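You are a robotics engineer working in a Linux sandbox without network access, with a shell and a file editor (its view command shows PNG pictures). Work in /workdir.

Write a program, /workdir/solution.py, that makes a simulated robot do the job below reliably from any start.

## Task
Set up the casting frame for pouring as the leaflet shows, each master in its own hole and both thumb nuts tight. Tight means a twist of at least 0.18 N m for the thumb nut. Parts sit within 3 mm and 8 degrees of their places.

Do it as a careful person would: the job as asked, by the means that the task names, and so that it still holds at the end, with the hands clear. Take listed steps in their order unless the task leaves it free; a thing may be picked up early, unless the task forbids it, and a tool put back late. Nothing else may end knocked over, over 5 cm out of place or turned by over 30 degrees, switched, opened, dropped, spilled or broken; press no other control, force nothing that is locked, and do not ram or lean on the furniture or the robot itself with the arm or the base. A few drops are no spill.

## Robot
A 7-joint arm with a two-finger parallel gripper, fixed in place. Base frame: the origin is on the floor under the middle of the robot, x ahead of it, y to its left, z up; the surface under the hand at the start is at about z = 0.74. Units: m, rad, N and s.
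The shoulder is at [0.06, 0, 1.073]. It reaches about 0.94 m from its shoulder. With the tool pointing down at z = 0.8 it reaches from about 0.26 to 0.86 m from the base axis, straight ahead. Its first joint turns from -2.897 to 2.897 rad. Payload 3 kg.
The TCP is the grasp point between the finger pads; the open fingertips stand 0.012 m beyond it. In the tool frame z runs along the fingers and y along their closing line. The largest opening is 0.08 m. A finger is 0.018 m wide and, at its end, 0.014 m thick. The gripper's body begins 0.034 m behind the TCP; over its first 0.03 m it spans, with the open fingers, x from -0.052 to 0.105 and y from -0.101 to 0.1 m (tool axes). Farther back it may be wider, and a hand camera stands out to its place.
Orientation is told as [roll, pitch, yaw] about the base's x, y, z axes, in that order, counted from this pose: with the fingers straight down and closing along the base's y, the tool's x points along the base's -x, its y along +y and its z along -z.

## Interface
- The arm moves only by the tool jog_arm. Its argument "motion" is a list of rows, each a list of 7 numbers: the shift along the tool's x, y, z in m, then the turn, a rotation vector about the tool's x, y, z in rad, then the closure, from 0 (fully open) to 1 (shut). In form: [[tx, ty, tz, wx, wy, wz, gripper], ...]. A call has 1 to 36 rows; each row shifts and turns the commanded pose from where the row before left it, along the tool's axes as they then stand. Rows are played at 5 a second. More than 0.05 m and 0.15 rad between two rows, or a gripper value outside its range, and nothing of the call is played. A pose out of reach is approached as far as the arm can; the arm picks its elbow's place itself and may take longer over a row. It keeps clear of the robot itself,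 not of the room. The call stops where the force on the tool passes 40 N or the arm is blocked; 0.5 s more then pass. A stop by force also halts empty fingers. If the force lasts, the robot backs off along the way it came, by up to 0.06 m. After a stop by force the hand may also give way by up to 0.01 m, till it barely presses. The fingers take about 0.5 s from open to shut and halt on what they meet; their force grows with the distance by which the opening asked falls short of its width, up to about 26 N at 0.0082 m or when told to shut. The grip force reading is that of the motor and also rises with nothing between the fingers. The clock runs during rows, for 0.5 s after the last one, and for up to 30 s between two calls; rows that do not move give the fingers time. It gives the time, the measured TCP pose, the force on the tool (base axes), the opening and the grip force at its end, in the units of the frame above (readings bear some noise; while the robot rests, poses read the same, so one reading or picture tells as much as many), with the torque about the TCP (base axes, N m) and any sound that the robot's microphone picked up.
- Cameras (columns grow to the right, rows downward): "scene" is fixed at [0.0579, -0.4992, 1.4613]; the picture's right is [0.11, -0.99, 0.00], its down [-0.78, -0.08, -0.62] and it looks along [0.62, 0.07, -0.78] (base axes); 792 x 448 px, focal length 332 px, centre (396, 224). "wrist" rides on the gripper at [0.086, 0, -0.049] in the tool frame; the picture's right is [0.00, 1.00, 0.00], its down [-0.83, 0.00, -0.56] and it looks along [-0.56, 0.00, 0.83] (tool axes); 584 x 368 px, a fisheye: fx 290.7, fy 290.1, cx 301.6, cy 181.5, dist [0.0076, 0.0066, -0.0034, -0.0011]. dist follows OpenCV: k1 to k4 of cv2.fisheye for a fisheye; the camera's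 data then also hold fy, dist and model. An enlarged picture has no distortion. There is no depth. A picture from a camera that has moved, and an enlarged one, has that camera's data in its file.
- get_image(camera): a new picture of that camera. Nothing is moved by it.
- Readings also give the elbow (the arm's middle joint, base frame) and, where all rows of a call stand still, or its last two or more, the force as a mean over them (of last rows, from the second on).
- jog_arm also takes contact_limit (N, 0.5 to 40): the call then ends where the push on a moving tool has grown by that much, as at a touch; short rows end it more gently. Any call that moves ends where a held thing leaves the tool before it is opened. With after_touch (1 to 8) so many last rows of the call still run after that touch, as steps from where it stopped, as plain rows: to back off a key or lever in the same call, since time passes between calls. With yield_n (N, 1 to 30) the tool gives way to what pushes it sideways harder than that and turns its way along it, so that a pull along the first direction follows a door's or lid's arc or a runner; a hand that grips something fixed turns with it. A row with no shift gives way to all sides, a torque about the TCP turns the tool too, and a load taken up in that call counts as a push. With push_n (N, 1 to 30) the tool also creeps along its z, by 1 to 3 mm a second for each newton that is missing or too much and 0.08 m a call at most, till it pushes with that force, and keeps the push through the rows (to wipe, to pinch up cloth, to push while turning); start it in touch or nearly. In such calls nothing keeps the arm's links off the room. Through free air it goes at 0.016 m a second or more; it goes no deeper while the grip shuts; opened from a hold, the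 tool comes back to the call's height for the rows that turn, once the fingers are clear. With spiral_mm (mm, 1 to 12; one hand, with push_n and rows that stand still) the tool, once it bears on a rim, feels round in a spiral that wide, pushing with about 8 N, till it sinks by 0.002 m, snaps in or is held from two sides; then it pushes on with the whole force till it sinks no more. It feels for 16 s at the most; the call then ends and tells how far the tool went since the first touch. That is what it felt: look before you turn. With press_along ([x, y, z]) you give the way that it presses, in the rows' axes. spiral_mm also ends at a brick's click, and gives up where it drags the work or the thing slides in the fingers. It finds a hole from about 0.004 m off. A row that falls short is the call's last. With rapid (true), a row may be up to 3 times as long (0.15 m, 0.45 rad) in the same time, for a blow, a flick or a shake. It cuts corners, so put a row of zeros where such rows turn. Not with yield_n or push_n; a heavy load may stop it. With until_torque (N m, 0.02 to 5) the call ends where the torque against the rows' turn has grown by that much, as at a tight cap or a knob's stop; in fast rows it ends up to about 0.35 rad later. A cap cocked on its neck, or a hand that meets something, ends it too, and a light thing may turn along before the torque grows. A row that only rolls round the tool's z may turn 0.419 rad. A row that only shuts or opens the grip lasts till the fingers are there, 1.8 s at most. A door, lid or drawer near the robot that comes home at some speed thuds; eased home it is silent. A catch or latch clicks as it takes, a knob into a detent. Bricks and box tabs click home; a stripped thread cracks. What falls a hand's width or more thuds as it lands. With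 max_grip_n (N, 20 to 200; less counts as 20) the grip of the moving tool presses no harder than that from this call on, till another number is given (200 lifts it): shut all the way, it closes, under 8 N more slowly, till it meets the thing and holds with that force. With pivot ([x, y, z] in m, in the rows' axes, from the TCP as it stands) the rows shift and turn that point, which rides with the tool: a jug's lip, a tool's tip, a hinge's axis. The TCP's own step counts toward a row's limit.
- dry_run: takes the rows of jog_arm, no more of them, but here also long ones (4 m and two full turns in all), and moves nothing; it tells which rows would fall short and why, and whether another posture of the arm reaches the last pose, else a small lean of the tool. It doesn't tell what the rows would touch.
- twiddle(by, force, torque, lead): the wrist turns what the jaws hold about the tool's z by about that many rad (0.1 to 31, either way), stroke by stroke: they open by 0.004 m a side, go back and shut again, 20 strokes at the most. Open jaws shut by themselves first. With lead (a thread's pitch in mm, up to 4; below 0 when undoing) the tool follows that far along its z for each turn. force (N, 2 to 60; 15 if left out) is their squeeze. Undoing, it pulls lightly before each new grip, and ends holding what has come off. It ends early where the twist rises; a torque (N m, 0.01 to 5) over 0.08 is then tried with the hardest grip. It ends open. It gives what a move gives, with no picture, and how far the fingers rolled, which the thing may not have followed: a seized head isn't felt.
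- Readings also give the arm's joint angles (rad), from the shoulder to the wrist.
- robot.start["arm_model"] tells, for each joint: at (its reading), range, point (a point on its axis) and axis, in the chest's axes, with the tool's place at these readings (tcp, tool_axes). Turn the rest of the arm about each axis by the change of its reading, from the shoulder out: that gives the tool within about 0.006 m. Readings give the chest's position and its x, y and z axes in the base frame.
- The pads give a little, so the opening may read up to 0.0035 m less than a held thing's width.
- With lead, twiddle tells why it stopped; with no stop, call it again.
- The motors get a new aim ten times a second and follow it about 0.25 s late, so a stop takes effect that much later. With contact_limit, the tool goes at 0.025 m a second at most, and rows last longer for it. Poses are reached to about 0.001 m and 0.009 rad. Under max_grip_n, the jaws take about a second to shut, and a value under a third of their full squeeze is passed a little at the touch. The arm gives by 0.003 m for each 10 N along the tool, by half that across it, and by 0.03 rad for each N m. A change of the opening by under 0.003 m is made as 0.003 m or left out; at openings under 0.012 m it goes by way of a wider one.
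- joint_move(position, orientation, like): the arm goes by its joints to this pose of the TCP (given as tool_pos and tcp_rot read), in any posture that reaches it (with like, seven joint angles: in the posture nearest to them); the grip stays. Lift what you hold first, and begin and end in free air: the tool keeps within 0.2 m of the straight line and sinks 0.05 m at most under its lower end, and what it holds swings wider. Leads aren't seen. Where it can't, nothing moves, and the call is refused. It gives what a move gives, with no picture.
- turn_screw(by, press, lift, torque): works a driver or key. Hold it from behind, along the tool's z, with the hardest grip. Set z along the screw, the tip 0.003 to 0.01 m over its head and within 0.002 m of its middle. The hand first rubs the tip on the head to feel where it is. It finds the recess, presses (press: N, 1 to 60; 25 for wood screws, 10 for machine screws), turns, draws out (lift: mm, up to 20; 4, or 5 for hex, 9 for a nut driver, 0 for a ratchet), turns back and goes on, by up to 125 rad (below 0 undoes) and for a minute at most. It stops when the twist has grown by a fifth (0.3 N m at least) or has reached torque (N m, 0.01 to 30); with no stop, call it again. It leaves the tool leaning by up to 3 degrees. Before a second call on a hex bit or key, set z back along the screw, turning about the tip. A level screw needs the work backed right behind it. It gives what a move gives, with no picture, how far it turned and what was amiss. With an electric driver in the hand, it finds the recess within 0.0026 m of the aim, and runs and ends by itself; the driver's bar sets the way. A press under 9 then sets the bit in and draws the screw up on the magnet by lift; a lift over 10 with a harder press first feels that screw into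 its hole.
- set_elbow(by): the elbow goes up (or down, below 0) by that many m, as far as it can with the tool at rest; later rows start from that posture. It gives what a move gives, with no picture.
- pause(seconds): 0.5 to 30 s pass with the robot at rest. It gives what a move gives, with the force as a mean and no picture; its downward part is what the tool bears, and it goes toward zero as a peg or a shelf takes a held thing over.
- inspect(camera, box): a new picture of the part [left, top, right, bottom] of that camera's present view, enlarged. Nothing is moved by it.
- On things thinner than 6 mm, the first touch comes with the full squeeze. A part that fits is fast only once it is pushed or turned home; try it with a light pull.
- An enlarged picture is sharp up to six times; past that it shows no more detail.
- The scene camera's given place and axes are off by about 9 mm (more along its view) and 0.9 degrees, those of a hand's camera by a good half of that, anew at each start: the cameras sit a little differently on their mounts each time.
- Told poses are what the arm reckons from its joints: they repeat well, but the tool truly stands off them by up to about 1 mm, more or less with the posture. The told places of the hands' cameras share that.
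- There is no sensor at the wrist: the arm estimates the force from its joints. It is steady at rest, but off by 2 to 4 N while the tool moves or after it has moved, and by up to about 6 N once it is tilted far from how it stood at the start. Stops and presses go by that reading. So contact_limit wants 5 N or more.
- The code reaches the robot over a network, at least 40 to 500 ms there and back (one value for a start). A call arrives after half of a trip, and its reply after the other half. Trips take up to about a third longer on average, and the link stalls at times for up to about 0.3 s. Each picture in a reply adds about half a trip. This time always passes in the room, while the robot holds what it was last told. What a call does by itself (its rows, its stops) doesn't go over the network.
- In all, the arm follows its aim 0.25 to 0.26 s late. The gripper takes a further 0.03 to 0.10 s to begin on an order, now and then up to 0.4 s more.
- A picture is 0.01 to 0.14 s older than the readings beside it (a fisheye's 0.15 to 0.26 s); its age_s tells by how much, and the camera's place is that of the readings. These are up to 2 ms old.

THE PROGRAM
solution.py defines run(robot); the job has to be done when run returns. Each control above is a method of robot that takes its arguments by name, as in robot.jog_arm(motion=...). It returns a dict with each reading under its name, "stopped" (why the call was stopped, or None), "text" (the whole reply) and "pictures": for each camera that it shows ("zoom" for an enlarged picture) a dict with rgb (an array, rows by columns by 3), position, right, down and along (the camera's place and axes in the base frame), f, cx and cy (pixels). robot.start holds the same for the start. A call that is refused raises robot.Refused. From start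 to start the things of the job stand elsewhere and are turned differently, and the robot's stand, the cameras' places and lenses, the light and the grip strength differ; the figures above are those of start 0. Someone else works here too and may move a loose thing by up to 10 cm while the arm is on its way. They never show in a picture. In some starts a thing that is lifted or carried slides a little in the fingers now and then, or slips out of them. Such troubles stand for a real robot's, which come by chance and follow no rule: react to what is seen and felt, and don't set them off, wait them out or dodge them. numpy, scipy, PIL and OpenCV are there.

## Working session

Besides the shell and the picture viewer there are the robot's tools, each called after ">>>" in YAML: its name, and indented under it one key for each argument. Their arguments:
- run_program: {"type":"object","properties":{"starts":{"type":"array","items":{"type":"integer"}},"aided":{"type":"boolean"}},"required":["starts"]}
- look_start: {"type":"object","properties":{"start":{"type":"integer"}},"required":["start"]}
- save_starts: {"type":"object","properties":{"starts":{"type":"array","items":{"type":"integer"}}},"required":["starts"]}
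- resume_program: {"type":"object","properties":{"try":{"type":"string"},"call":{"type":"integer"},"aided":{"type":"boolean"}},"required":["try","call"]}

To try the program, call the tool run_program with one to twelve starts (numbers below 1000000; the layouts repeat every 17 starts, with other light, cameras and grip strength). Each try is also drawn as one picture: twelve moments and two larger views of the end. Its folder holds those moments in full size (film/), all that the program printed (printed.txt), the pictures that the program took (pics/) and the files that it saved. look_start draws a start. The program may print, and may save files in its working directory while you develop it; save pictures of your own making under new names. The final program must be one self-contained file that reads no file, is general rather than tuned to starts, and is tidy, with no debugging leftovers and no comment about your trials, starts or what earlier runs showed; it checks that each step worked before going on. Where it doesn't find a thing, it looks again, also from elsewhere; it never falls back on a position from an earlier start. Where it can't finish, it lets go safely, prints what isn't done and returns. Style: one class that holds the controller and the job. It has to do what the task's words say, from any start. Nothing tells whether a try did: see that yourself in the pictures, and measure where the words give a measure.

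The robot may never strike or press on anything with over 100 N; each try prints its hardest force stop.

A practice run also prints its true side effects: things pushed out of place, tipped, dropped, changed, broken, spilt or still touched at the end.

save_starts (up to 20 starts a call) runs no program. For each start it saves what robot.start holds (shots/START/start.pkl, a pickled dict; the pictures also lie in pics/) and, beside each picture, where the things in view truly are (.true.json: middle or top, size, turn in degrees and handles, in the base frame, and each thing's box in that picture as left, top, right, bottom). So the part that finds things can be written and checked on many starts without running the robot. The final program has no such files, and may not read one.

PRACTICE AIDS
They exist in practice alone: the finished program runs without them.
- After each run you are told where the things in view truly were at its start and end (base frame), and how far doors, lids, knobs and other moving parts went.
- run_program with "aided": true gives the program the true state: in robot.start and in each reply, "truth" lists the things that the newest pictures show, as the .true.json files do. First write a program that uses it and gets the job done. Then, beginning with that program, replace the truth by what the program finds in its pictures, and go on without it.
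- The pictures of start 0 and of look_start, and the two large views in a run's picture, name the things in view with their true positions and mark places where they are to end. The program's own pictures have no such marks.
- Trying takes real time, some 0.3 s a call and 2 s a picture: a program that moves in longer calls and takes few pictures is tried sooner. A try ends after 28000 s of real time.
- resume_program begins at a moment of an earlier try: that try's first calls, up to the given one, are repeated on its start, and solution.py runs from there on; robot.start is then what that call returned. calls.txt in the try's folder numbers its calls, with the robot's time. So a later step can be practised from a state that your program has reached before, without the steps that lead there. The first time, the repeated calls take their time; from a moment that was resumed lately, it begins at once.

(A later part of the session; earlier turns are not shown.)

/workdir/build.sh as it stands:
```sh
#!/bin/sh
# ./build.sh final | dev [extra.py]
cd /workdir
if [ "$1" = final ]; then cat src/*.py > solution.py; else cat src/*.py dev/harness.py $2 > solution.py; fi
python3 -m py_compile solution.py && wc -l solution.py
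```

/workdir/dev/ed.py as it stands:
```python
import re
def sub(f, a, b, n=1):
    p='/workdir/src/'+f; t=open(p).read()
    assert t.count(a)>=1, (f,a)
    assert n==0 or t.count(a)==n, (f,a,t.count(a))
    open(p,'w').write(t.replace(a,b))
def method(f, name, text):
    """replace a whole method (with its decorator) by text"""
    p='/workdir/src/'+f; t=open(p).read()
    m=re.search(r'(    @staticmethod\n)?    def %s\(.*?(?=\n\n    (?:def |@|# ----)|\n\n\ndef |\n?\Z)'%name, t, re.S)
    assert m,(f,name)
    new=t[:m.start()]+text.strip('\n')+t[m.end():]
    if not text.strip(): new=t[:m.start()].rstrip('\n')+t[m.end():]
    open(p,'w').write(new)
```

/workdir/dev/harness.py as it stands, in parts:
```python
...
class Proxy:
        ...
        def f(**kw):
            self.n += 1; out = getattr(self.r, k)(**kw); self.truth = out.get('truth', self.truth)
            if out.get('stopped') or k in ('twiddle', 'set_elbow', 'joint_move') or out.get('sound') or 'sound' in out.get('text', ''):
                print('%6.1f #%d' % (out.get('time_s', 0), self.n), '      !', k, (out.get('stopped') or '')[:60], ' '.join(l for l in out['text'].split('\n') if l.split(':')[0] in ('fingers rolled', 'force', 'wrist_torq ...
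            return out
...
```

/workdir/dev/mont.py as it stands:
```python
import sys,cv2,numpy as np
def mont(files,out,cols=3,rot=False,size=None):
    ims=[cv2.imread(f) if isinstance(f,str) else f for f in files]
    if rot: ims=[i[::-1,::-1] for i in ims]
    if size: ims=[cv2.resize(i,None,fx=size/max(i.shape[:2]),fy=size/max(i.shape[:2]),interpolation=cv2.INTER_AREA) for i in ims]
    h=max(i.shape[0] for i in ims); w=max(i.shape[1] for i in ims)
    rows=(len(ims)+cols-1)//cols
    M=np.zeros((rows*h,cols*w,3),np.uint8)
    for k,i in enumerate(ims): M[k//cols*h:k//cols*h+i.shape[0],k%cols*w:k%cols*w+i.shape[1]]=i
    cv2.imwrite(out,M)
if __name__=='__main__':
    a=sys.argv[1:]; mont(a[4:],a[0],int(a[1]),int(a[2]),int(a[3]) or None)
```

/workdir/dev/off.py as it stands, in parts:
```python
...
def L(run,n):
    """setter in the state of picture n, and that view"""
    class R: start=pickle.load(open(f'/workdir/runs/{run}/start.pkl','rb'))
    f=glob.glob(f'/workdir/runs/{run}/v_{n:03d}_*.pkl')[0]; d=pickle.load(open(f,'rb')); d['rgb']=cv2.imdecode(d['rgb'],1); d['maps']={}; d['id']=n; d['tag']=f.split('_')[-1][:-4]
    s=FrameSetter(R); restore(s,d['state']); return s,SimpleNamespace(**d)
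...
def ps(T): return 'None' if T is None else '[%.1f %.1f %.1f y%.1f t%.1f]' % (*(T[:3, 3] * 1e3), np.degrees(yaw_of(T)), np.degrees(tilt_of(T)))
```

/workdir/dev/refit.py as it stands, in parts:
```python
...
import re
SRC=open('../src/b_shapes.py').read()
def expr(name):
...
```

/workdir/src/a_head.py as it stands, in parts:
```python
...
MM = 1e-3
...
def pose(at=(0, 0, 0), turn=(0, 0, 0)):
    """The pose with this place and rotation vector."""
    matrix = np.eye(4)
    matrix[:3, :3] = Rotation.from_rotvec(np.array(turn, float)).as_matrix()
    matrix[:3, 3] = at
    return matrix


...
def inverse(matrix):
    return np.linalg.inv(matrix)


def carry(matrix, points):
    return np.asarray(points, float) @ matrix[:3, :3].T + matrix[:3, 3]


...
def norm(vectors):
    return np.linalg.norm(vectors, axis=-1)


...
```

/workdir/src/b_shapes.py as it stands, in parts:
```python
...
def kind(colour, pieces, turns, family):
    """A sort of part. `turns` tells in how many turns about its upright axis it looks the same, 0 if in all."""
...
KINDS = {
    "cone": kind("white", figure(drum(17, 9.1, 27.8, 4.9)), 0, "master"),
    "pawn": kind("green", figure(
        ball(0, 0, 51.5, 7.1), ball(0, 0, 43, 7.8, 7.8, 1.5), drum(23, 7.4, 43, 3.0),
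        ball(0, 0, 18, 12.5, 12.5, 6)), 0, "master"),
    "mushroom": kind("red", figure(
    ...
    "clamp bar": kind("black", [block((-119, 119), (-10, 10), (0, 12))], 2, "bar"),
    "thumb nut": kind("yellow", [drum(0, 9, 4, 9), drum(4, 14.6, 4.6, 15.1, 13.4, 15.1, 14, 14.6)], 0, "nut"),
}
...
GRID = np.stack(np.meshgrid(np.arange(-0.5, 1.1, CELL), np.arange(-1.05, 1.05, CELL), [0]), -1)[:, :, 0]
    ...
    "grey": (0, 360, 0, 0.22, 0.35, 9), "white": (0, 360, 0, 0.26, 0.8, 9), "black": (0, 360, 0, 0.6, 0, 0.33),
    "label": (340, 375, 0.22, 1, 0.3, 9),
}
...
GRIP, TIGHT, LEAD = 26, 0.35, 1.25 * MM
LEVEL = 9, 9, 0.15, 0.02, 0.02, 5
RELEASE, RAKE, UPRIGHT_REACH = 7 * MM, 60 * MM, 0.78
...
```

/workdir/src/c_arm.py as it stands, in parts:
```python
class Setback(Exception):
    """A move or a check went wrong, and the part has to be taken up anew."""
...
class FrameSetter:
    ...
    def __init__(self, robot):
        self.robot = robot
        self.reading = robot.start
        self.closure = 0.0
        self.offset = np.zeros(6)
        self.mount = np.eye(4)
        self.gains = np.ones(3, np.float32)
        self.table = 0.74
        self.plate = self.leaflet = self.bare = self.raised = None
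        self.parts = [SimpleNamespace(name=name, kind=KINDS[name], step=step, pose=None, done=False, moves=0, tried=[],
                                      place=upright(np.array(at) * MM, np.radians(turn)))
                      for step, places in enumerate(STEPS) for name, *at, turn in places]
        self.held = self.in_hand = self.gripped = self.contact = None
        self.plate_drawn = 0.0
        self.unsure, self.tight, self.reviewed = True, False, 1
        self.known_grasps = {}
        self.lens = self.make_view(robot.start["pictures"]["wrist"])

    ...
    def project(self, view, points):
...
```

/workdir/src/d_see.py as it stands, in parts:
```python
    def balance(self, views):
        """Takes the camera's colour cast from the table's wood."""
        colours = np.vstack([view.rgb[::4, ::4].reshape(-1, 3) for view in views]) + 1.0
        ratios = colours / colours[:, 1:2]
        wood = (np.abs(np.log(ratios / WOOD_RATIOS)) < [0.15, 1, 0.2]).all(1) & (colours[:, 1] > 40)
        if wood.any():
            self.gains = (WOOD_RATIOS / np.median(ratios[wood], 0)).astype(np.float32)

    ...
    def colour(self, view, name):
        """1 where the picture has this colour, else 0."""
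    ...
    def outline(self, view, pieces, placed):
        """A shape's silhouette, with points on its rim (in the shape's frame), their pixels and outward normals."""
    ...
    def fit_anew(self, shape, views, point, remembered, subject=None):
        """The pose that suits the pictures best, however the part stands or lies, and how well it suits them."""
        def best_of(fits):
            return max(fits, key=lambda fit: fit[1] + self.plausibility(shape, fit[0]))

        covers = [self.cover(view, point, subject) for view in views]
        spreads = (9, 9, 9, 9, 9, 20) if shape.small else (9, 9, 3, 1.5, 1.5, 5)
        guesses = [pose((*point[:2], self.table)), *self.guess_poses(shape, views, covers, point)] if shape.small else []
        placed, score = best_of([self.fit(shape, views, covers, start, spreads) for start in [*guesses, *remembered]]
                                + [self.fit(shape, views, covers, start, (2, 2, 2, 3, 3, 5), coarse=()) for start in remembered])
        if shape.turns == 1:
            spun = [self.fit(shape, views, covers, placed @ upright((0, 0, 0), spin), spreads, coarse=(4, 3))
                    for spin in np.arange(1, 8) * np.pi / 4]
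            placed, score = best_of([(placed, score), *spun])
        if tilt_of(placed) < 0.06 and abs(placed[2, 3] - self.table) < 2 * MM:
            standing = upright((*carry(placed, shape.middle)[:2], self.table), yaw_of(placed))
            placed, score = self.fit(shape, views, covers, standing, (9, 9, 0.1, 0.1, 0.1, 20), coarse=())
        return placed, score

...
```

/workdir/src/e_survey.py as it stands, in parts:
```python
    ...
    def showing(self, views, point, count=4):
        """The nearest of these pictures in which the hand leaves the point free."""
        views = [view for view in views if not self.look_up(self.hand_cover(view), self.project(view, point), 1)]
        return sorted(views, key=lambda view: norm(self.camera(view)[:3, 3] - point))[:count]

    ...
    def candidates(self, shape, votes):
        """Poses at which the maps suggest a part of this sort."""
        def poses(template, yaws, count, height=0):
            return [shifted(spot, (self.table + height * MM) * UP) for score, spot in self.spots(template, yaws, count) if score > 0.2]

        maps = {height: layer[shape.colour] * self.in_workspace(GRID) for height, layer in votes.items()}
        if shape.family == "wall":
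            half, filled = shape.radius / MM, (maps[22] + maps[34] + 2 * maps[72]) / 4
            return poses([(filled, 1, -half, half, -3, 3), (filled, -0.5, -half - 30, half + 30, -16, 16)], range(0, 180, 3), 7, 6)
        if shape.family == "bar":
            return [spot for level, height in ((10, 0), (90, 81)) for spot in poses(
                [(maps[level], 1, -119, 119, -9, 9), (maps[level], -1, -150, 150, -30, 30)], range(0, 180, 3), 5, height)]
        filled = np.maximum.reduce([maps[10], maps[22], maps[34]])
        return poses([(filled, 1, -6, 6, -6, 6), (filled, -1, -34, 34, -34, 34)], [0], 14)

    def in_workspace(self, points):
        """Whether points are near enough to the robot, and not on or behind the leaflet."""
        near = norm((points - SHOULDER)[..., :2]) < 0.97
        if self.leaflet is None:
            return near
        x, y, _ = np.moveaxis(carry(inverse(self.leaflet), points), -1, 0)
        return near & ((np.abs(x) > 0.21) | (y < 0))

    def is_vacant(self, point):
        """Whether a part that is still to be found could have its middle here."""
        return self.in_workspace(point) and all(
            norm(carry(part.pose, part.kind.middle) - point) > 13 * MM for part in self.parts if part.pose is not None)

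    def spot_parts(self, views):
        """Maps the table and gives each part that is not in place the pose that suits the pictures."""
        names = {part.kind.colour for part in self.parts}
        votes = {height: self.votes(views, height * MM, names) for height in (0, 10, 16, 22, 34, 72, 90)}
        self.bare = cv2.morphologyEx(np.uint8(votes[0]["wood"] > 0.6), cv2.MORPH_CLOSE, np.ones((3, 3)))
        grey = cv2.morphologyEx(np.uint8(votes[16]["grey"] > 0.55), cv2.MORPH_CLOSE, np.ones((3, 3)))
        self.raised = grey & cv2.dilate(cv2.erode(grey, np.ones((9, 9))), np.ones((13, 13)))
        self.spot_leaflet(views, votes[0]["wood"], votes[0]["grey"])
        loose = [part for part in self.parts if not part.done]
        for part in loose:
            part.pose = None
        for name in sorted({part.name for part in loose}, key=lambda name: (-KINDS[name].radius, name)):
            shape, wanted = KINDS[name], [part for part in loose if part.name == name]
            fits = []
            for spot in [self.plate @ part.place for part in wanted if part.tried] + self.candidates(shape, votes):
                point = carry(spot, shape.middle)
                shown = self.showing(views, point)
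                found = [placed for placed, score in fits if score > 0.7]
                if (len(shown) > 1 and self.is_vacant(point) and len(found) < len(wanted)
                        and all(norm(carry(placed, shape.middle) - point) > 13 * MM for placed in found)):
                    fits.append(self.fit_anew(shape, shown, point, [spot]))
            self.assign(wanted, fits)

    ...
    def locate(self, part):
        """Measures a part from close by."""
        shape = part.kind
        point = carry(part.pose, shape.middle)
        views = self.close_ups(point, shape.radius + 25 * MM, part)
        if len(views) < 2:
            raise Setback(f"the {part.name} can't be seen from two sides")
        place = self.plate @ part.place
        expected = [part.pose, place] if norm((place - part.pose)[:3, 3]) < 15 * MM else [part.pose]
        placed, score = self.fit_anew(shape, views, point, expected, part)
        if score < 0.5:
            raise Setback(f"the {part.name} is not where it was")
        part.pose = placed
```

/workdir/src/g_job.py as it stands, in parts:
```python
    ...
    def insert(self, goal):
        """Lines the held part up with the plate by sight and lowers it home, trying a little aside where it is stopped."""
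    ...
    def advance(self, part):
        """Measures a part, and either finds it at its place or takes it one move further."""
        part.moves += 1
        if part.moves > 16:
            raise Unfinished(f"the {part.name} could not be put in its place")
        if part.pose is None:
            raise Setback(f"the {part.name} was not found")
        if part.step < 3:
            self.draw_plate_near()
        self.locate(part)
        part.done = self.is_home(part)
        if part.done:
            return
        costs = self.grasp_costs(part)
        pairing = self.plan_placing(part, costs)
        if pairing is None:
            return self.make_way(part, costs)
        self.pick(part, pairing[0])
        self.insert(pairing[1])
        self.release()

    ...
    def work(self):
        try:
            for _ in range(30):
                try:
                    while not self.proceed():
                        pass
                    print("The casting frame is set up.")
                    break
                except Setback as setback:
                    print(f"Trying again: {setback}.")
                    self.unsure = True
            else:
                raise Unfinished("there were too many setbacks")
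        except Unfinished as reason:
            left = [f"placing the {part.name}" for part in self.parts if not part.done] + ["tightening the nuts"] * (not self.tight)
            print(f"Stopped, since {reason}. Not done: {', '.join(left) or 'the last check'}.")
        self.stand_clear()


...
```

View /workdir/m.png

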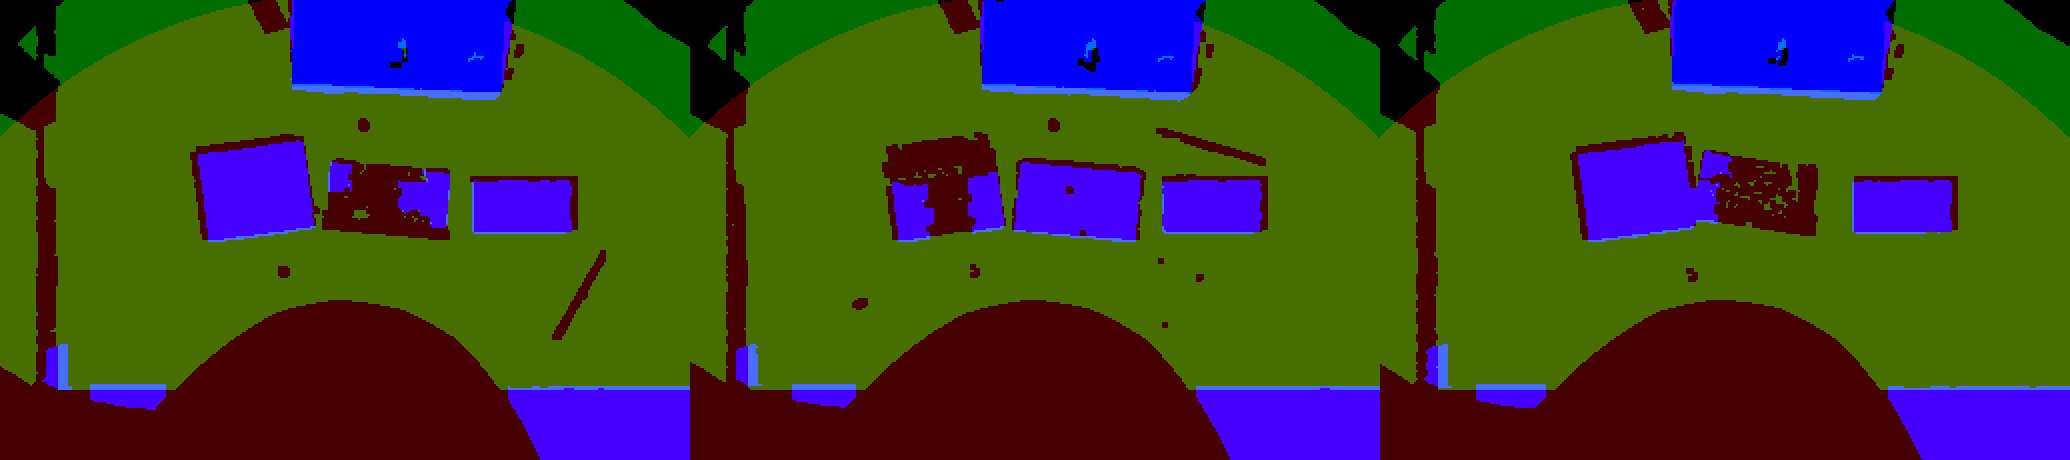

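```bash
cd /workdir/dev && ls ../runs/012_start1 | head -40 | tr '\n' ' '; cat > t23.py <<'E'
from off import *
run,n0,name=sys.argv[1],int(sys.argv[2]),sys.argv[3]
ids=[i for i in [int(f.split('_')[-2]) for f in sorted(glob.glob(f'../runs/{run}/v_*_survey.pkl'))] if i>=n0][:10]; print(ids)
s,_=L(run,ids[-1]); vs=[L(run,i)[1] for i in ids]; s.balance(vs); s.held=None
votes={h:s.votes(vs,h*MM,{KINDS[name].colour}) for h in (0,10,16,22,34,72,90)}
print({t['name']:t['centre'] for v in vs for t in v.truth})
for p in s.parts:
    if not p.done: p.pose=None
K=KINDS[name]
for spot in s.candidates(K,votes):
    pt=carry(spot,K.middle); sh=s.showing(vs,pt); t0=time.time()
    T,sc=s.fit_anew(K,sh,pt,[spot]) if len(sh)>1 else (None,0)
    print(np.round(pt*1e3),len(sh),ps(T),'%.2f'%sc,'%.1fs'%(time.time()-t0))
E
python3 t23.py 015_start3 100 "clamp bar"; python3 t23.py 015_start3 100 "thumb nut"
```

```text
calls.txt film film.png log.txt pics printed.txt solution.py start.pkl v_001_findplate.pkl v_002_findplate.pkl v_003_findplate.pkl v_004_findplate.pkl v_005_findplate.pkl v_006_findplate.pkl v_007_findplate.pkl v_008_findplate.pkl v_009_findplate.pkl v_010_findplate.pkl v_011_findplate.pkl v_012_findplate.pkl v_013_findplate.pkl v_014_findplate.pkl v_015_findplate.pkl v_016_findplate.pkl v_017_findplate.pkl v_018_findplate.pkl v_019_findplate.pkl v_020_findplate.pkl v_021_findplate.pkl v_022_findplate.pkl v_023_findplate.pkl v_024_findplate.pkl v_025_findplate.pkl v_026_findplate.pkl v_027_findplate.pkl v_028_findplate.pkl v_029_findplate.pkl v_030_findplate.pkl v_031_findplate.pkl v_032_findplate.pkl [100, 101, 102, 103, 104, 105, 106, 107, 108, 113]
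{'casting plate': [0.615, -0.086, 0.794], 'locating cone': [0.63, -0.142, 0.764], 'owl master': [0.368, -0.259, 0.77], 'cat master': [0.795, -0.327, 0.768], 'rabbit master': [0.785, -0.168, 0.767], 'penguin master': [0.494, -0.25, 0.767], 'mushroom master': [0.636, -0.071, 0.774], 'pawn master': [0.46, -0.326, 0.769], 'long wall': [0.707, 0.186, 0.782], 'short wall': [0.611, 0.174, 0.782], 'clamp bar': [0.721, -0.35, 0.746], 'thumb nut': [0.764, -0.038, 0.747]}
[ 720. -346.  746.] 4 [720.2 -350.9 739.7 y73.6 t0.0] 0.69 0.1s
[ 552. -746.  746.] 3 [550.1 -750.5 743.1 y-0.2 t0.0] 0.41 0.1s
[440. 590. 746.] 1 None 0.00 0.0s
[628. 582. 746.] 2 [625.8 578.5 742.3 y0.4 t0.2] 0.51 0.0s
[ 688. -462.  746.] 4 [688.7 -461.2 739.7 y74.2 t0.0] 0.35 0.1s
[472. 486. 827.] 1 None 0.00 0.0s
[592. 486. 827.] 2 [596.5 495.7 813.2 y-0.7 t3.0] 0.81 0.0s
[100, 101, 102, 103, 104, 105, 106, 107, 108, 113]
{'casting plate': [0.615, -0.086, 0.794], 'locating cone': [0.63, -0.142, 0.764], 'owl master': [0.368, -0.259, 0.77], 'cat master': [0.795, -0.327, 0.768], 'rabbit master': [0.785, -0.168, 0.767], 'penguin master': [0.494, -0.25, 0.767], 'mushroom master': [0.636, -0.071, 0.774], 'pawn master': [0.46, -0.326, 0.769], 'long wall': [0.707, 0.186, 0.782], 'short wall': [0.611, 0.174, 0.782], 'clamp bar': [0.721, -0.35, 0.746], 'thumb nut': [0.764, -0.038, 0.747]}
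[484. 118. 747.] 3 [474.3 120.5 739.7 y-18.0 t0.0] 0.53 0.3s
[772. -38. 747.] 4 [762.7 -39.6 739.7 y-3.8 t0.0] 0.69 0.4s
[ 784. -322.  747.] 4 [791.8 -336.4 757.8 y144.6 t108.8] 0.57 0.4s
[ 800. -330.  747.] 4 [791.0 -335.0 762.6 y-175.0 t75.7] 0.54 0.4s
[756. -42. 747.] 4 [762.7 -39.6 739.7 y16.8 t0.0] 0.69 0.4s
[468. 118. 747.] 3 [474.3 120.5 739.7 y-18.0 t0.0] 0.53 0.3s
[476. 134. 747.] 3 [474.3 120.5 739.7 y-18.0 t0.0] 0.53 0.3s
[ 768. -326.  747.] 4 [786.3 -324.9 747.3 y-12.4 t6.9] 0.46 0.1s
[756. -26. 747.] 4 [762.7 -39.6 739.7 y16.8 t0.0] 0.69 0.4s
[ 816. -330.  747.] 4 [796.0 -322.0 759.1 y-25.6 t75.1] 0.61 0.3s
[476. 102. 747.] 3 [480.3 120.7 742.2 y-90.2 t40.4] 0.54 0.3s
[740. -50. 747.] 4 [762.7 -39.6 739.7 y6.8 t0.0] 0.70 0.4s
```

```bash
cd /workdir && python3 - <<'E'
import sys; sys.path.insert(0,'/workdir/dev')
from ed import *
sub('e_survey.py','''            return [spot for level, height in ((10, 0), (90, 81)) for spot in poses(
                [(maps[level], 1, -119, 119, -9, 9), (maps[level], -1, -150, 150, -30, 30)], range(0, 180, 3), 5, height)]
''','''            on_frame = maps[90] * (norm((GRID - self.plate[:3, 3])[..., :2]) < 0.16)
            return [spot for dark, count, height in ((maps[10], 6, 0), (on_frame, 1, 81)) for spot in poses(
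                [(dark, 1, -119, 119, -9, 9), (dark, -1, -150, 150, -30, 30)], range(0, 180, 3), count, height)]
''')
sub('e_survey.py','''                    fits.append(self.fit_anew(shape, shown, point, [spot]))
''','''                    placed, score = self.fit_anew(shape, shown, point, [spot])
                    misled = any(norm((placed - missed)[:3, 3]) < 20 * MM for part in wanted for missed in part.missed)
                    fits.append((placed, min(score, 0.41) if misled else score))
''')
sub('e_survey.py','''        if score < 0.5:
            raise Setback(f"the {part.name} is not where it was")''','''        if score < 0.5:
            part.missed.append(part.pose)
            raise Setback(f"the {part.name} is not where it was")''')
sub('c_arm.py','moves=0, tried=[],','moves=0, tried=[], missed=[],')
E
cd dev; sed -i 's/v_\*_survey.pkl/v_*_{TAG}.pkl/; s/^ims=\[\]/ims=[]; TAG=os.environ.get("TAG","survey")/' t22.py; python3 t22.py 015_start0 015_start3 013_start0 013_start3 015_start3:113; cd ..; ./build.sh dev
```

```text
015_start0 plate [-0.4 -0.9 -0.0 y0.2 t0.0]
  44s ['thumb nut off 283 tilt 64']
015_start3 plate [1.2 -0.4 -0.0 y0.1 t0.0]
  56s ['cone off 2 tilt 13', 'rabbit off 2 tilt 9']
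013_start0 plate [-0.1 -1.2 -0.0 y0.3 t0.0]
  35s []
013_start3 plate [1.1 -0.5 -0.0 y-0.1 t0.0]
  56s []
015_start3:113 plate [0.0 0.2 0.0 y0.1 t0.0]
  48s ['rabbit off 5 tilt 21']
1661 solution.py
```

```bash
cd /workdir/dev && python3 t23.py 015_start0 0 "thumb nut" | tail -15; python3 -m cProfile -s cumtime t22.py 015_start0 | head -50 | cut -c1-150
```

```text
[9, 10, 11, 12, 13, 14, 15, 16, 17, 18]
{'casting plate': [0.638, -0.043, 0.794], 'locating cone': [0.665, -0.511, 0.754], 'owl master': [0.618, -0.555, 0.77], 'cat master': [0.567, -0.214, 0.768], 'rabbit master': [0.501, -0.138, 0.767], 'penguin master': [0.784, -0.413, 0.767], 'mushroom master': [0.739, -0.293, 0.765], 'pawn master': [0.707, -0.37, 0.769], 'long wall': [0.704, 0.221, 0.782], 'short wall': [0.61, 0.24, 0.782], 'clamp bar': [0.457, -0.367, 0.746], 'thumb nut': [0.802, -0.056, 0.747]}
[ 568. -218.  747.] 4 [567.3 -205.7 757.4 y-19.4 t59.4] 0.62 0.4s
[812. -58. 747.] 4 [801.5 -56.5 739.6 y-6.5 t0.0] 0.70 0.4s
[456. 138. 747.] 3 [456.7 140.9 739.4 y12.3 t4.2] 0.58 0.3s
[796. -62. 747.] 4 [801.4 -56.5 739.7 y3.0 t0.0] 0.70 0.4s
[796. -46. 747.] 4 [801.5 -56.5 739.6 y-6.5 t0.0] 0.70 0.4s
[456. 154. 747.] 3 [457.5 140.4 739.7 y-11.6 t0.0] 0.56 0.3s
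[ 564. -202.  747.] 4 [566.5 -205.7 758.4 y-22.3 t57.5] 0.58 0.4s
[780. -58. 747.] 4 [801.5 -56.4 739.6 y5.9 t0.0] 0.69 0.4s
[1004.  -46.  747.] 2 [1680.2 -60.5 264.6 y-0.8 t179.5] 0.34 0.2s
[ 552. -218.  747.] 4 [570.7 -205.4 756.6 y-11.7 t102.4] 0.49 0.4s
[988. -46. 747.] 2 [1680.2 -60.5 264.6 y-0.8 t179.5] 0.34 0.2s
[972. -46. 747.] 3 [972.8 -43.9 739.7 y0.1 t0.0] 0.00 0.1s
015_start0 plate [-0.4 -0.9 -0.0 y0.2 t0.0]
  61s ['thumb nut off 283 tilt 64']
         43780206 function calls (43763909 primitive calls) in 63.817 seconds

   Ordered by: cumulative time

   ncalls  tottime  percall  cumtime  percall filename:lineno(function)
    397/1    0.003    0.000   63.818   63.818 {built-in method builtins.exec}
        1    0.001    0.001   63.818   63.818 t22.py:1(<module>)
        1    0.002    0.002   60.924   60.924 core:869(spot_parts)
       52    0.009    0.000   50.415    0.970 core:664(fit_anew)
      515    0.077    0.000   45.441    0.088 core:579(fit)
    13340    4.713    0.000   28.480    0.002 core:475(outline)
    10472    1.060    0.000   28.160    0.003 core:531(match_rim)
     2728    0.434    0.000   11.829    0.004 core:558(solve)
   317173    5.332    0.000   11.769    0.000 core:409(project)
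    57592    0.759    0.000    9.623    0.000 core:554(misfit)
       13    0.334    0.026    7.972    0.613 core:776(spots)
      846    7.248    0.009    7.248    0.009 {filter2D}
       11    0.009    0.001    6.247    0.568 core:840(candidates)
   585826    4.333    0.000    6.079    0.000 _index_tricks_impl.py:344(__getitem__)
       12    0.001    0.000    5.545    0.462 core:842(poses)
   608243    0.477    0.000    5.234    0.000 core:61(norm)
      516    0.235    0.000    4.692    0.009 core:595(filling)
   608243    2.523    0.000    4.690    0.000 _linalg.py:2623(norm)
   331138    2.619    0.000    3.650    0.000 _polynomial_impl.py:711(polyval)
       42    1.788    0.043    3.545    0.084 core:604(guess_poses)
   984983    2.914    0.000    2.914    0.000 {method 'reduce' of 'numpy.ufunc' objects}
    490/1    0.002    0.000    2.631    2.631 <frozen importlib._bootstrap>:1349(_find_and_load)
    489/1    0.002    0.000    2.631    2.631 <frozen importlib._bootstrap>:1304(_find_and_load_unlocked)
    470/1    0.001    0.000    2.631    2.631 <frozen importlib._bootstrap>:911(_load_unlocked)
    382/1    0.001    0.000    2.631    2.631 <frozen importlib._bootstrap_external>:1017(exec_module)
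   1162/3    0.001    0.000    2.631    0.877 <frozen importlib._bootstrap>:480(_call_with_frames_removed)
        1    0.001    0.001    2.630    2.630 off.py:1(<module>)
        1    0.001    0.001    2.596    2.596 core:1(<module>)
        1    0.002    0.002    2.506    2.506 core:829(spot_leaflet)
   428054    2.256    0.000    2.337    0.000 core:37(carry)
   194984    1.602    0.000    2.272    0.000 numeric.py:1219(roll)
       16    0.353    0.022    2.188    0.137 core:122(skin)
    68002    0.312    0.000    2.137    0.000 core:584(model)
   593641    0.353    0.000    2.104    0.000 fromnumeric.py:51(_wrapfunc)
    38864    1.100    0.000    1.952    0.000 core:466(look_up)
       14    0.013    0.001    1.878    0.134 core:157(kind)
        7    0.423    0.060    1.690    0.241 core:764(votes)
      204    0.038    0.000    1.468    0.007 core:509(cover)
   255911    0.290    0.000    1.421    0.000 fromnumeric.py:2241(clip)
    97492    1.366    0.000    1.366    0.000 {convexHull}
   107881    0.864    0.000    1.258    0.000 function_base.py:26(linspace)
    83698    0.073    0.000    1.234    0.000 core:33(inverse)
    83698    0.541    0.000    1.150    0.000 _linalg.py:557(inv)
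```

```bash
cd /workdir && python3 - <<'E'
import sys; sys.path.insert(0,'/workdir/dev')
from ed import *
method('e_survey.py','is_vacant','''
    def is_vacant(self, point):
        """Whether a part that is still to be found could have its middle here."""
        known = [(part.kind, carry(inverse(part.pose), point)) for part in self.parts if part.pose is not None]
        return self.in_workspace(point) and all(
            norm(local - shape.middle) > 13 * MM and norm(local - shape.skin).min() > 5 * MM for shape, local in known)
''')
sub('e_survey.py','''                found = [placed for placed, score in fits if score > 0.7]
                if (len(shown) > 1 and self.is_vacant(point) and len(found) < len(wanted)
                        and all(norm(carry(placed, shape.middle) - point) > 13 * MM for placed in found)):
''','''                if (len(shown) > 1 and self.is_vacant(point) and sum(score > 0.65 for _, score in fits) < len(wanted)
                        and all(norm(carry(placed, shape.middle) - point) > 25 * MM for placed, score in fits if score > 0.5)):
''')
sub('d_see.py','if shape.turns == 1:','if shape.turns == 1 and score > 0.25:')
E
cd dev; python3 t22.py 015_start0 015_start3 015_start3:113; cat > t24.py <<'E'
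from off import *
run='015_start0'; s,_=L(run,19); vs=[L(run,i)[1] for i in range(9,19)]; s.balance(vs); ims=[]
for pt in (.8015,-.0565,.7397),(.4575,.1404,.7397):
  for v in s.showing(vs,np.array(pt)):
    c=s.project(v,np.array(pt)+[0,0,.007]).astype(int); x,y=c
    im=np.ascontiguousarray(v.rgb[...,::-1]); crop=lambda a: cv2.resize(a[max(y-30,0):y+30,max(x-30,0):x+30],(300,300),interpolation=cv2.INTER_CUBIC)
    a=crop(im)
    for q in s.outline(v,KINDS['thumb nut'].pieces,pose(pt))[2]: cv2.circle(a,tuple(map(int,(q-[max(x-30,0),max(y-30,0)]+.5)*5)),1,(255,0,0),-1)
    ims+=[a,crop(np.dstack([s.colour(v,'yellow')*255]*3))]
mont(ims,'../m.png',4,False,None)
E
python3 t24.py
```

```text
015_start0 plate [-0.4 -0.9 -0.0 y0.2 t0.0]
  24s []
015_start3 plate [1.2 -0.4 -0.0 y0.1 t0.0]
  26s ['cone off 2 tilt 13', 'rabbit off 2 tilt 9']
015_start3:113 plate [0.0 0.2 0.0 y0.1 t0.0]
  21s ['rabbit off 5 tilt 21']
```

View /workdir/m.png

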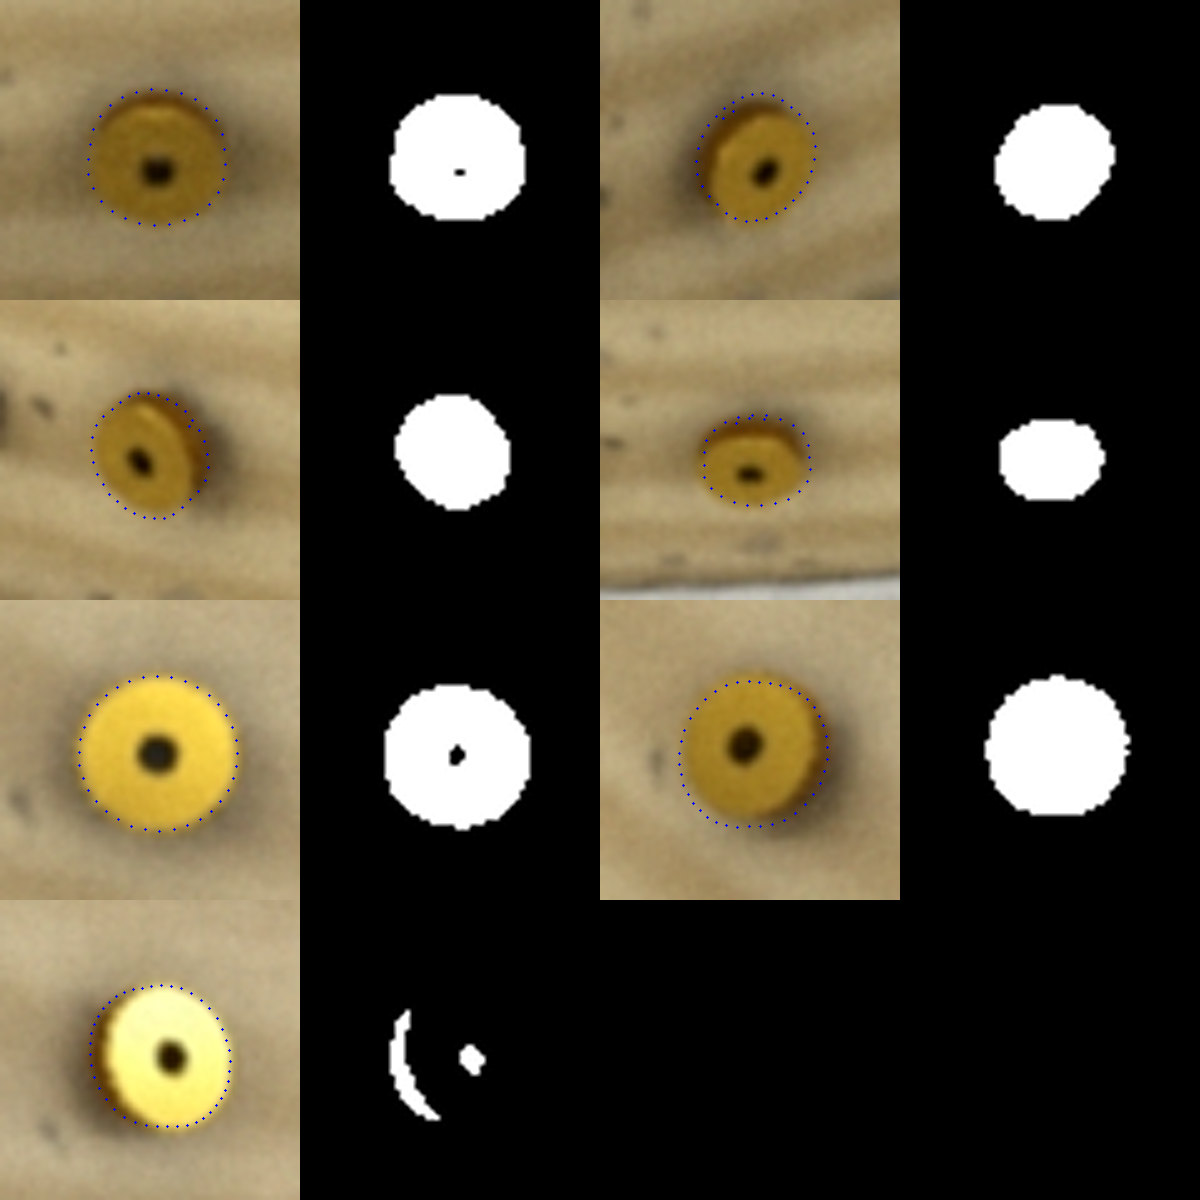

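```bash
cd /workdir && python3 - <<'E'
import sys; sys.path.insert(0,'/workdir/dev')
from ed import *
sub('b_shapes.py','"thumb nut": kind("yellow",','"thumb nut": kind("yellow or glare",')
sub('b_shapes.py','''"label": (340, 375, 0.22, 1, 0.3, 9),''','''"label": (340, 375, 0.22, 1, 0.3, 9), "glare": (48, 72, 0.25, 1, 1.1, 9),''')
sub('b_shapes.py','''LEVEL = 9''','''MOST_SETBACKS, MOST_MOVES = 30, 16
LEVEL = 9''')
sub('g_job.py','range(30)','range(MOST_SETBACKS)')
sub('g_job.py','part.moves > 16','part.moves > MOST_MOVES')
open('/workdir/dev/harness.py','a').write('MOST_SETBACKS, MOST_MOVES = 7, 9\n')
E
cd dev; python3 t22.py 015_start0; python3 t23.py 015_start0 0 "thumb nut" | tail -13 | head -4; python3 t15.py 0 3 | cut -c1-400; cd ..; ./build.sh dev
```

```text
015_start0 plate [-0.4 -0.9 -0.0 y0.2 t0.0]
  24s ['thumb nut off 2 tilt 21']
[ 568. -218.  747.] 4 [567.3 -205.7 757.4 y-19.4 t59.4] 0.62 0.3s
[812. -58. 747.] 4 [801.5 -56.5 739.6 y-6.5 t0.0] 0.70 0.3s
[452. 146. 747.] 3 [454.0 139.9 741.9 y100.1 t21.4] 0.66 0.3s
[456. 130. 747.] 3 [454.0 139.9 741.9 y100.1 t21.4] 0.66 0.3s
0 12s cone 21/0/20 | mushr 44/0/26 | pengu 42/12/22 | pawn 56/0/14 | cone 24/12/20* | rabbi 33/24/16 | owl 43/0/27 | cat 54/0/13 | long  -9/0/6 | long  9/0/6 | short -18/12/6 | short 18/12/6 | clamp 0/0/20 | thumb 17/0/30 | thumb 17/0/30
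3 8s cone 21/0/20 | mushr 46/12/26 | pengu 40/0/23 | pawn 56/0/14 | cone 23/12/20* | rabbi 33/24/16 | owl 43/0/27 | cat 54/12/12 | long  -9/0/6 | long  9/0/6 | short -18/12/6 | short 18/12/6 | clamp 0/0/20 | thumb 17/0/30 | thumb 17/0/30
{'cone': 4864, 'mushroom': 5102, 'penguin': 1284, 'pawn': 3736, 'rabbit': 2152, 'owl': 2074, 'cat': 2314, 'long wall': 780, 'short wall': 780, 'clamp bar': 196, 'thumb nut': 1824}
1663 solution.py
```

>>> run_program:
  starts: [0,3,1,2]
  aided: true

```text
start 0: the program ran to its end; ended at 2954 s after 1732 calls; force stops 0; side effects: none; picture: runs/016_start0/film.png
truly, at the start (base frame, m): casting plate middle [0.638, -0.043, 0.794], turned -88.0 degrees; locating cone middle [0.802, -0.122, 0.754], turned 135.0 degrees; owl master middle [0.618, -0.555, 0.77], turned 51.0 degrees; cat master middle [0.567, -0.214, 0.768], turned -113.0 degrees; rabbit master middle [0.501, -0.138, 0.767], turned 132.0 degrees; penguin master middle [0.784, -0.413, 0.767], turned -34.0 degrees; mushroom master middle [0.739, -0.293, 0.765], turned -140.0 degrees; pawn master middle [0.707, -0.37, 0.769], turned -22.0 degrees; locating cone middle [0.665, -0.511, 0.754], turned 177.0 degrees; long wall middle [0.657, 0.231, 0.782], turned -101.0 degrees; short wall middle [0.563, 0.25, 0.782], turned -101.0 degrees; long wall middle [0.704, 0.221, 0.782], turned -101.0 degrees; short wall middle [0.61, 0.24, 0.782], turned -101.0 degrees; clamp bar middle [0.457, -0.367, 0.746], turned 107.0 degrees; thumb nut middle [0.457, 0.14, 0.747], turned 84.0 degrees; thumb nut middle [0.802, -0.056, 0.747], turned 137.0 degrees
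truly, at the end (base frame, m): casting plate middle [0.636, -0.043, 0.794], turned -88.0 degrees; locating cone middle [0.657, -0.096, 0.764], turned -171.0 degrees; owl master middle [0.614, -0.025, 0.779], turned -88.0 degrees; cat master middle [0.618, -0.063, 0.777], turned -89.0 degrees; rabbit master middle [0.62, -0.097, 0.776], turned -88.0 degrees; penguin master middle [0.654, 0.012, 0.777], turned -88.0 degrees; mushroom master middle [0.655, -0.025, 0.774], turned -91.0 degrees; pawn master middle [0.656, -0.06, 0.779], turned 47.0 degrees; locating cone middle [0.614, 0.01, 0.764], turned -177.0 degrees; long wall middle [0.591, -0.044, 0.785], turned -88.0 degrees; short wall middle [0.633, 0.036, 0.785], turned -178.0 degrees; long wall middle [0.681, -0.041, 0.785], turned -88.0 degrees; short wall middle [0.638, -0.121, 0.785], turned -178.0 degrees; clamp bar middle [0.636, -0.043, 0.827], turned -88.0 degrees; thumb nut middle [0.639, -0.149, 0.84], turned -43.0 degrees; thumb nut middle [0.632, 0.063, 0.84], turned 37.0 degrees
Trying again: the penguin does not sit in the fingers as it should.
Trying again: the thumb nut does not go home.
Trying again: the thumb nut does not go home.
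Trying again: the thumb nut does not go home.
Trying again: the thumb nut does not go home.
Trying again: the thumb nut does not go home.
Trying again: the thumb nuts do not get tight.
Stopped, since there were too many setbacks. Not done: tightening the nuts.

start 3: the program ran to its end; ended at 712 s after 382 calls; force stops 0; side effects: none; picture: runs/016_start3/film.png
truly, at the start (base frame, m): casting plate middle [0.615, -0.086, 0.794], turned -95.0 degrees; locating cone middle [0.525, -0.406, 0.754], turned 168.0 degrees; owl master middle [0.368, -0.259, 0.77], turned -138.0 degrees; cat master middle [0.795, -0.327, 0.768], turned 70.0 degrees; rabbit master middle [0.785, -0.168, 0.767], turned 171.0 degrees; penguin master middle [0.494, -0.25, 0.767], turned 12.0 degrees; mushroom master middle [0.799, -0.394, 0.765], turned -170.0 degrees; pawn master middle [0.46, -0.326, 0.769], turned -146.0 degrees; locating cone middle [0.679, -0.301, 0.754], turned 116.0 degrees; long wall middle [0.659, 0.18, 0.782], turned -82.0 degrees; short wall middle [0.564, 0.167, 0.782], turned -82.0 degrees; long wall middle [0.707, 0.186, 0.782], turned -82.0 degrees; short wall middle [0.611, 0.174, 0.782], turned -82.0 degrees; clamp bar middle [0.721, -0.35, 0.746], turned -107.0 degrees; thumb nut middle [0.475, 0.122, 0.747], turned 61.0 degrees; thumb nut middle [0.764, -0.038, 0.747], turned -89.0 degrees
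truly, at the end (base frame, m): casting plate middle [0.615, -0.086, 0.794], turned -95.0 degrees; locating cone middle [0.63, -0.142, 0.764], turned -152.0 degrees; owl master middle [0.368, -0.259, 0.77], turned -138.0 degrees; cat master middle [0.795, -0.327, 0.768], turned 70.0 degrees; rabbit master middle [0.785, -0.168, 0.767], turned 171.0 degrees; penguin master middle [0.423, -0.525, 0.75], turned -8.0 degrees; mushroom master middle [0.636, -0.071, 0.774], turned -100.0 degrees; pawn master middle [0.46, -0.326, 0.769], turned -146.0 degrees; locating cone middle [0.679, -0.301, 0.754], turned 116.0 degrees; long wall middle [0.659, 0.18, 0.782], turned -82.0 degrees; short wall middle [0.564, 0.167, 0.782], turned -82.0 degrees; long wall middle [0.707, 0.186, 0.782], turned -82.0 degrees; short wall middle [0.611, 0.174, 0.782], turned -82.0 degrees; clamp bar middle [0.721, -0.35, 0.746], turned -107.0 degrees; thumb nut middle [0.475, 0.122, 0.747], turned 61.0 degrees; thumb nut middle [0.764, -0.038, 0.747], turned -89.0 degrees
Trying again: the penguin slipped out of the fingers.
Trying again: the penguin slipped out of the fingers.
Stopped, since the penguin could not be put in its place. Not done: placing the penguin, placing the pawn, placing the cone, placing the rabbit, placing the owl, placing the cat, placing the long wall, placing the long wall, placing the short wall, placing the short wall, placing the clamp bar, placing the thumb nut, placing the thumb nut, tightening the nuts.

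start 1: the program ran to its end; ended at 3604 s after 1594 calls; force stops 0; side effects: none; picture: runs/016_start1/film.png
truly, at the start (base frame, m): casting plate middle [0.633, -0.095, 0.794], turned -99.0 degrees; locating cone middle [0.805, -0.371, 0.754], turned 82.0 degrees; owl master middle [0.424, -0.35, 0.77], turned -140.0 degrees; cat master middle [0.779, -0.215, 0.768], turned -67.0 degrees; rabbit master middle [0.502, -0.34, 0.767], turned 150.0 degrees; penguin master middle [0.806, -0.48, 0.767], turned -4.0 degrees; mushroom master middle [0.672, -0.432, 0.759], turned 54.0 degrees; pawn master middle [0.76, -0.052, 0.769], turned 38.0 degrees; locating cone middle [0.517, -0.26, 0.754], turned 29.0 degrees; long wall middle [0.678, 0.182, 0.782], turned -84.0 degrees; short wall middle [0.583, 0.173, 0.782], turned -84.0 degrees; long wall middle [0.726, 0.187, 0.782], turned -84.0 degrees; short wall middle [0.631, 0.177, 0.782], turned -84.0 degrees; clamp bar middle [0.717, -0.371, 0.746], turned -94.0 degrees; thumb nut middle [0.477, -0.083, 0.747], turned 176.0 degrees; thumb nut middle [0.454, 0.018, 0.747], turned -88.0 degrees
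truly, at the end (base frame, m): casting plate middle [0.63, -0.091, 0.794], turned -100.0 degrees; locating cone middle [0.62, -0.035, 0.764], turned -95.0 degrees; owl master middle [0.613, -0.07, 0.779], turned -100.0 degrees; cat master middle [0.608, -0.108, 0.777], turned -100.0 degrees; rabbit master middle [0.603, -0.142, 0.776], turned -100.0 degrees; penguin master middle [0.66, -0.042, 0.777], turned -99.0 degrees; mushroom master middle [0.653, -0.078, 0.774], turned -99.0 degrees; pawn master middle [0.647, -0.113, 0.779], turned 86.0 degrees; locating cone middle [0.64, -0.148, 0.764], turned 22.0 degrees; long wall middle [0.674, -0.099, 0.785], turned -100.0 degrees; short wall middle [0.644, -0.013, 0.785], turned 170.0 degrees; long wall middle [0.586, -0.083, 0.785], turned -100.0 degrees; short wall middle [0.617, -0.169, 0.785], turned 170.0 degrees; clamp bar middle [0.63, -0.091, 0.827], turned 80.0 degrees; thumb nut middle [0.648, 0.013, 0.84], turned 174.0 degrees; thumb nut middle [0.611, -0.196, 0.84], turned -161.0 degrees
Trying again: the plate is not where it was.
Trying again: the thumb nut has been moved.
Trying again: the thumb nut does not go home.
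Trying again: the thumb nut does not go home.
Trying again: a thumb nut could not be turned: it turns too hard, or the strokes slip, at about 0.29 N m.
Trying again: the thumb nuts do not get tight.
Trying again: the thumb nuts do not get tight.
Stopped, since there were too many setbacks. Not done: tightening the nuts.

start 2: the program ran to its end; ended at 1801 s after 1036 calls; force stops 0; side effects: none; picture: runs/016_start2/film.png
truly, at the start (base frame, m): casting plate middle [0.754, -0.118, 0.794], turned 0.0 degrees; locating cone middle [0.464, -0.407, 0.754], turned -129.0 degrees; owl master middle [0.513, -0.228, 0.77], turned 154.0 degrees; cat master middle [0.583, -0.457, 0.768], turned -13.0 degrees; rabbit master middle [0.764, -0.38, 0.767], turned 102.0 degrees; penguin master middle [0.49, -0.044, 0.767], turned -159.0 degrees; mushroom master middle [0.677, -0.465, 0.765], turned -29.0 degrees; pawn master middle [0.557, -0.1, 0.769], turned 117.0 degrees; locating cone middle [0.868, -0.228, 0.754], turned -2.0 degrees; long wall middle [0.691, 0.286, 0.782], turned -85.0 degrees; short wall middle [0.595, 0.278, 0.782], turned -85.0 degrees; long wall middle [0.739, 0.289, 0.782], turned -85.0 degrees; short wall middle [0.643, 0.282, 0.782], turned -85.0 degrees; clamp bar middle [0.802, -0.42, 0.746], turned -98.0 degrees; thumb nut middle [0.767, -0.003, 0.747], turned -49.0 degrees; thumb nut middle [0.574, 0.028, 0.747], turned -119.0 degrees
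truly, at the end (base frame, m): casting plate middle [0.754, -0.118, 0.794], turned 0.0 degrees; owl master middle [0.736, -0.139, 0.779], turned -1.0 degrees; long wall middle [0.754, -0.163, 0.785], turned -180.0 degrees; short wall middle [0.833, -0.118, 0.785], turned -90.0 degrees; long wall middle [0.754, -0.073, 0.785], turned -180.0 degrees; short wall middle [0.675, -0.118, 0.785], turned 90.0 degrees; clamp bar middle [0.754, -0.118, 0.827], turned 0.0 degrees; thumb nut middle [0.43, 0.451, 0.747], turned 16.0 degrees; thumb nut middle [0.648, -0.118, 0.847], turned -136.0 degrees; wall holder middle [0.667, 0.284, 0.75], turned -85.0 degrees
Trying again: the plate is not where it was.
Trying again: the plate is not where it was.
Stopped, since the thumb nut could not be put in its place. Not done: placing the thumb nut, tightening the nuts.
```

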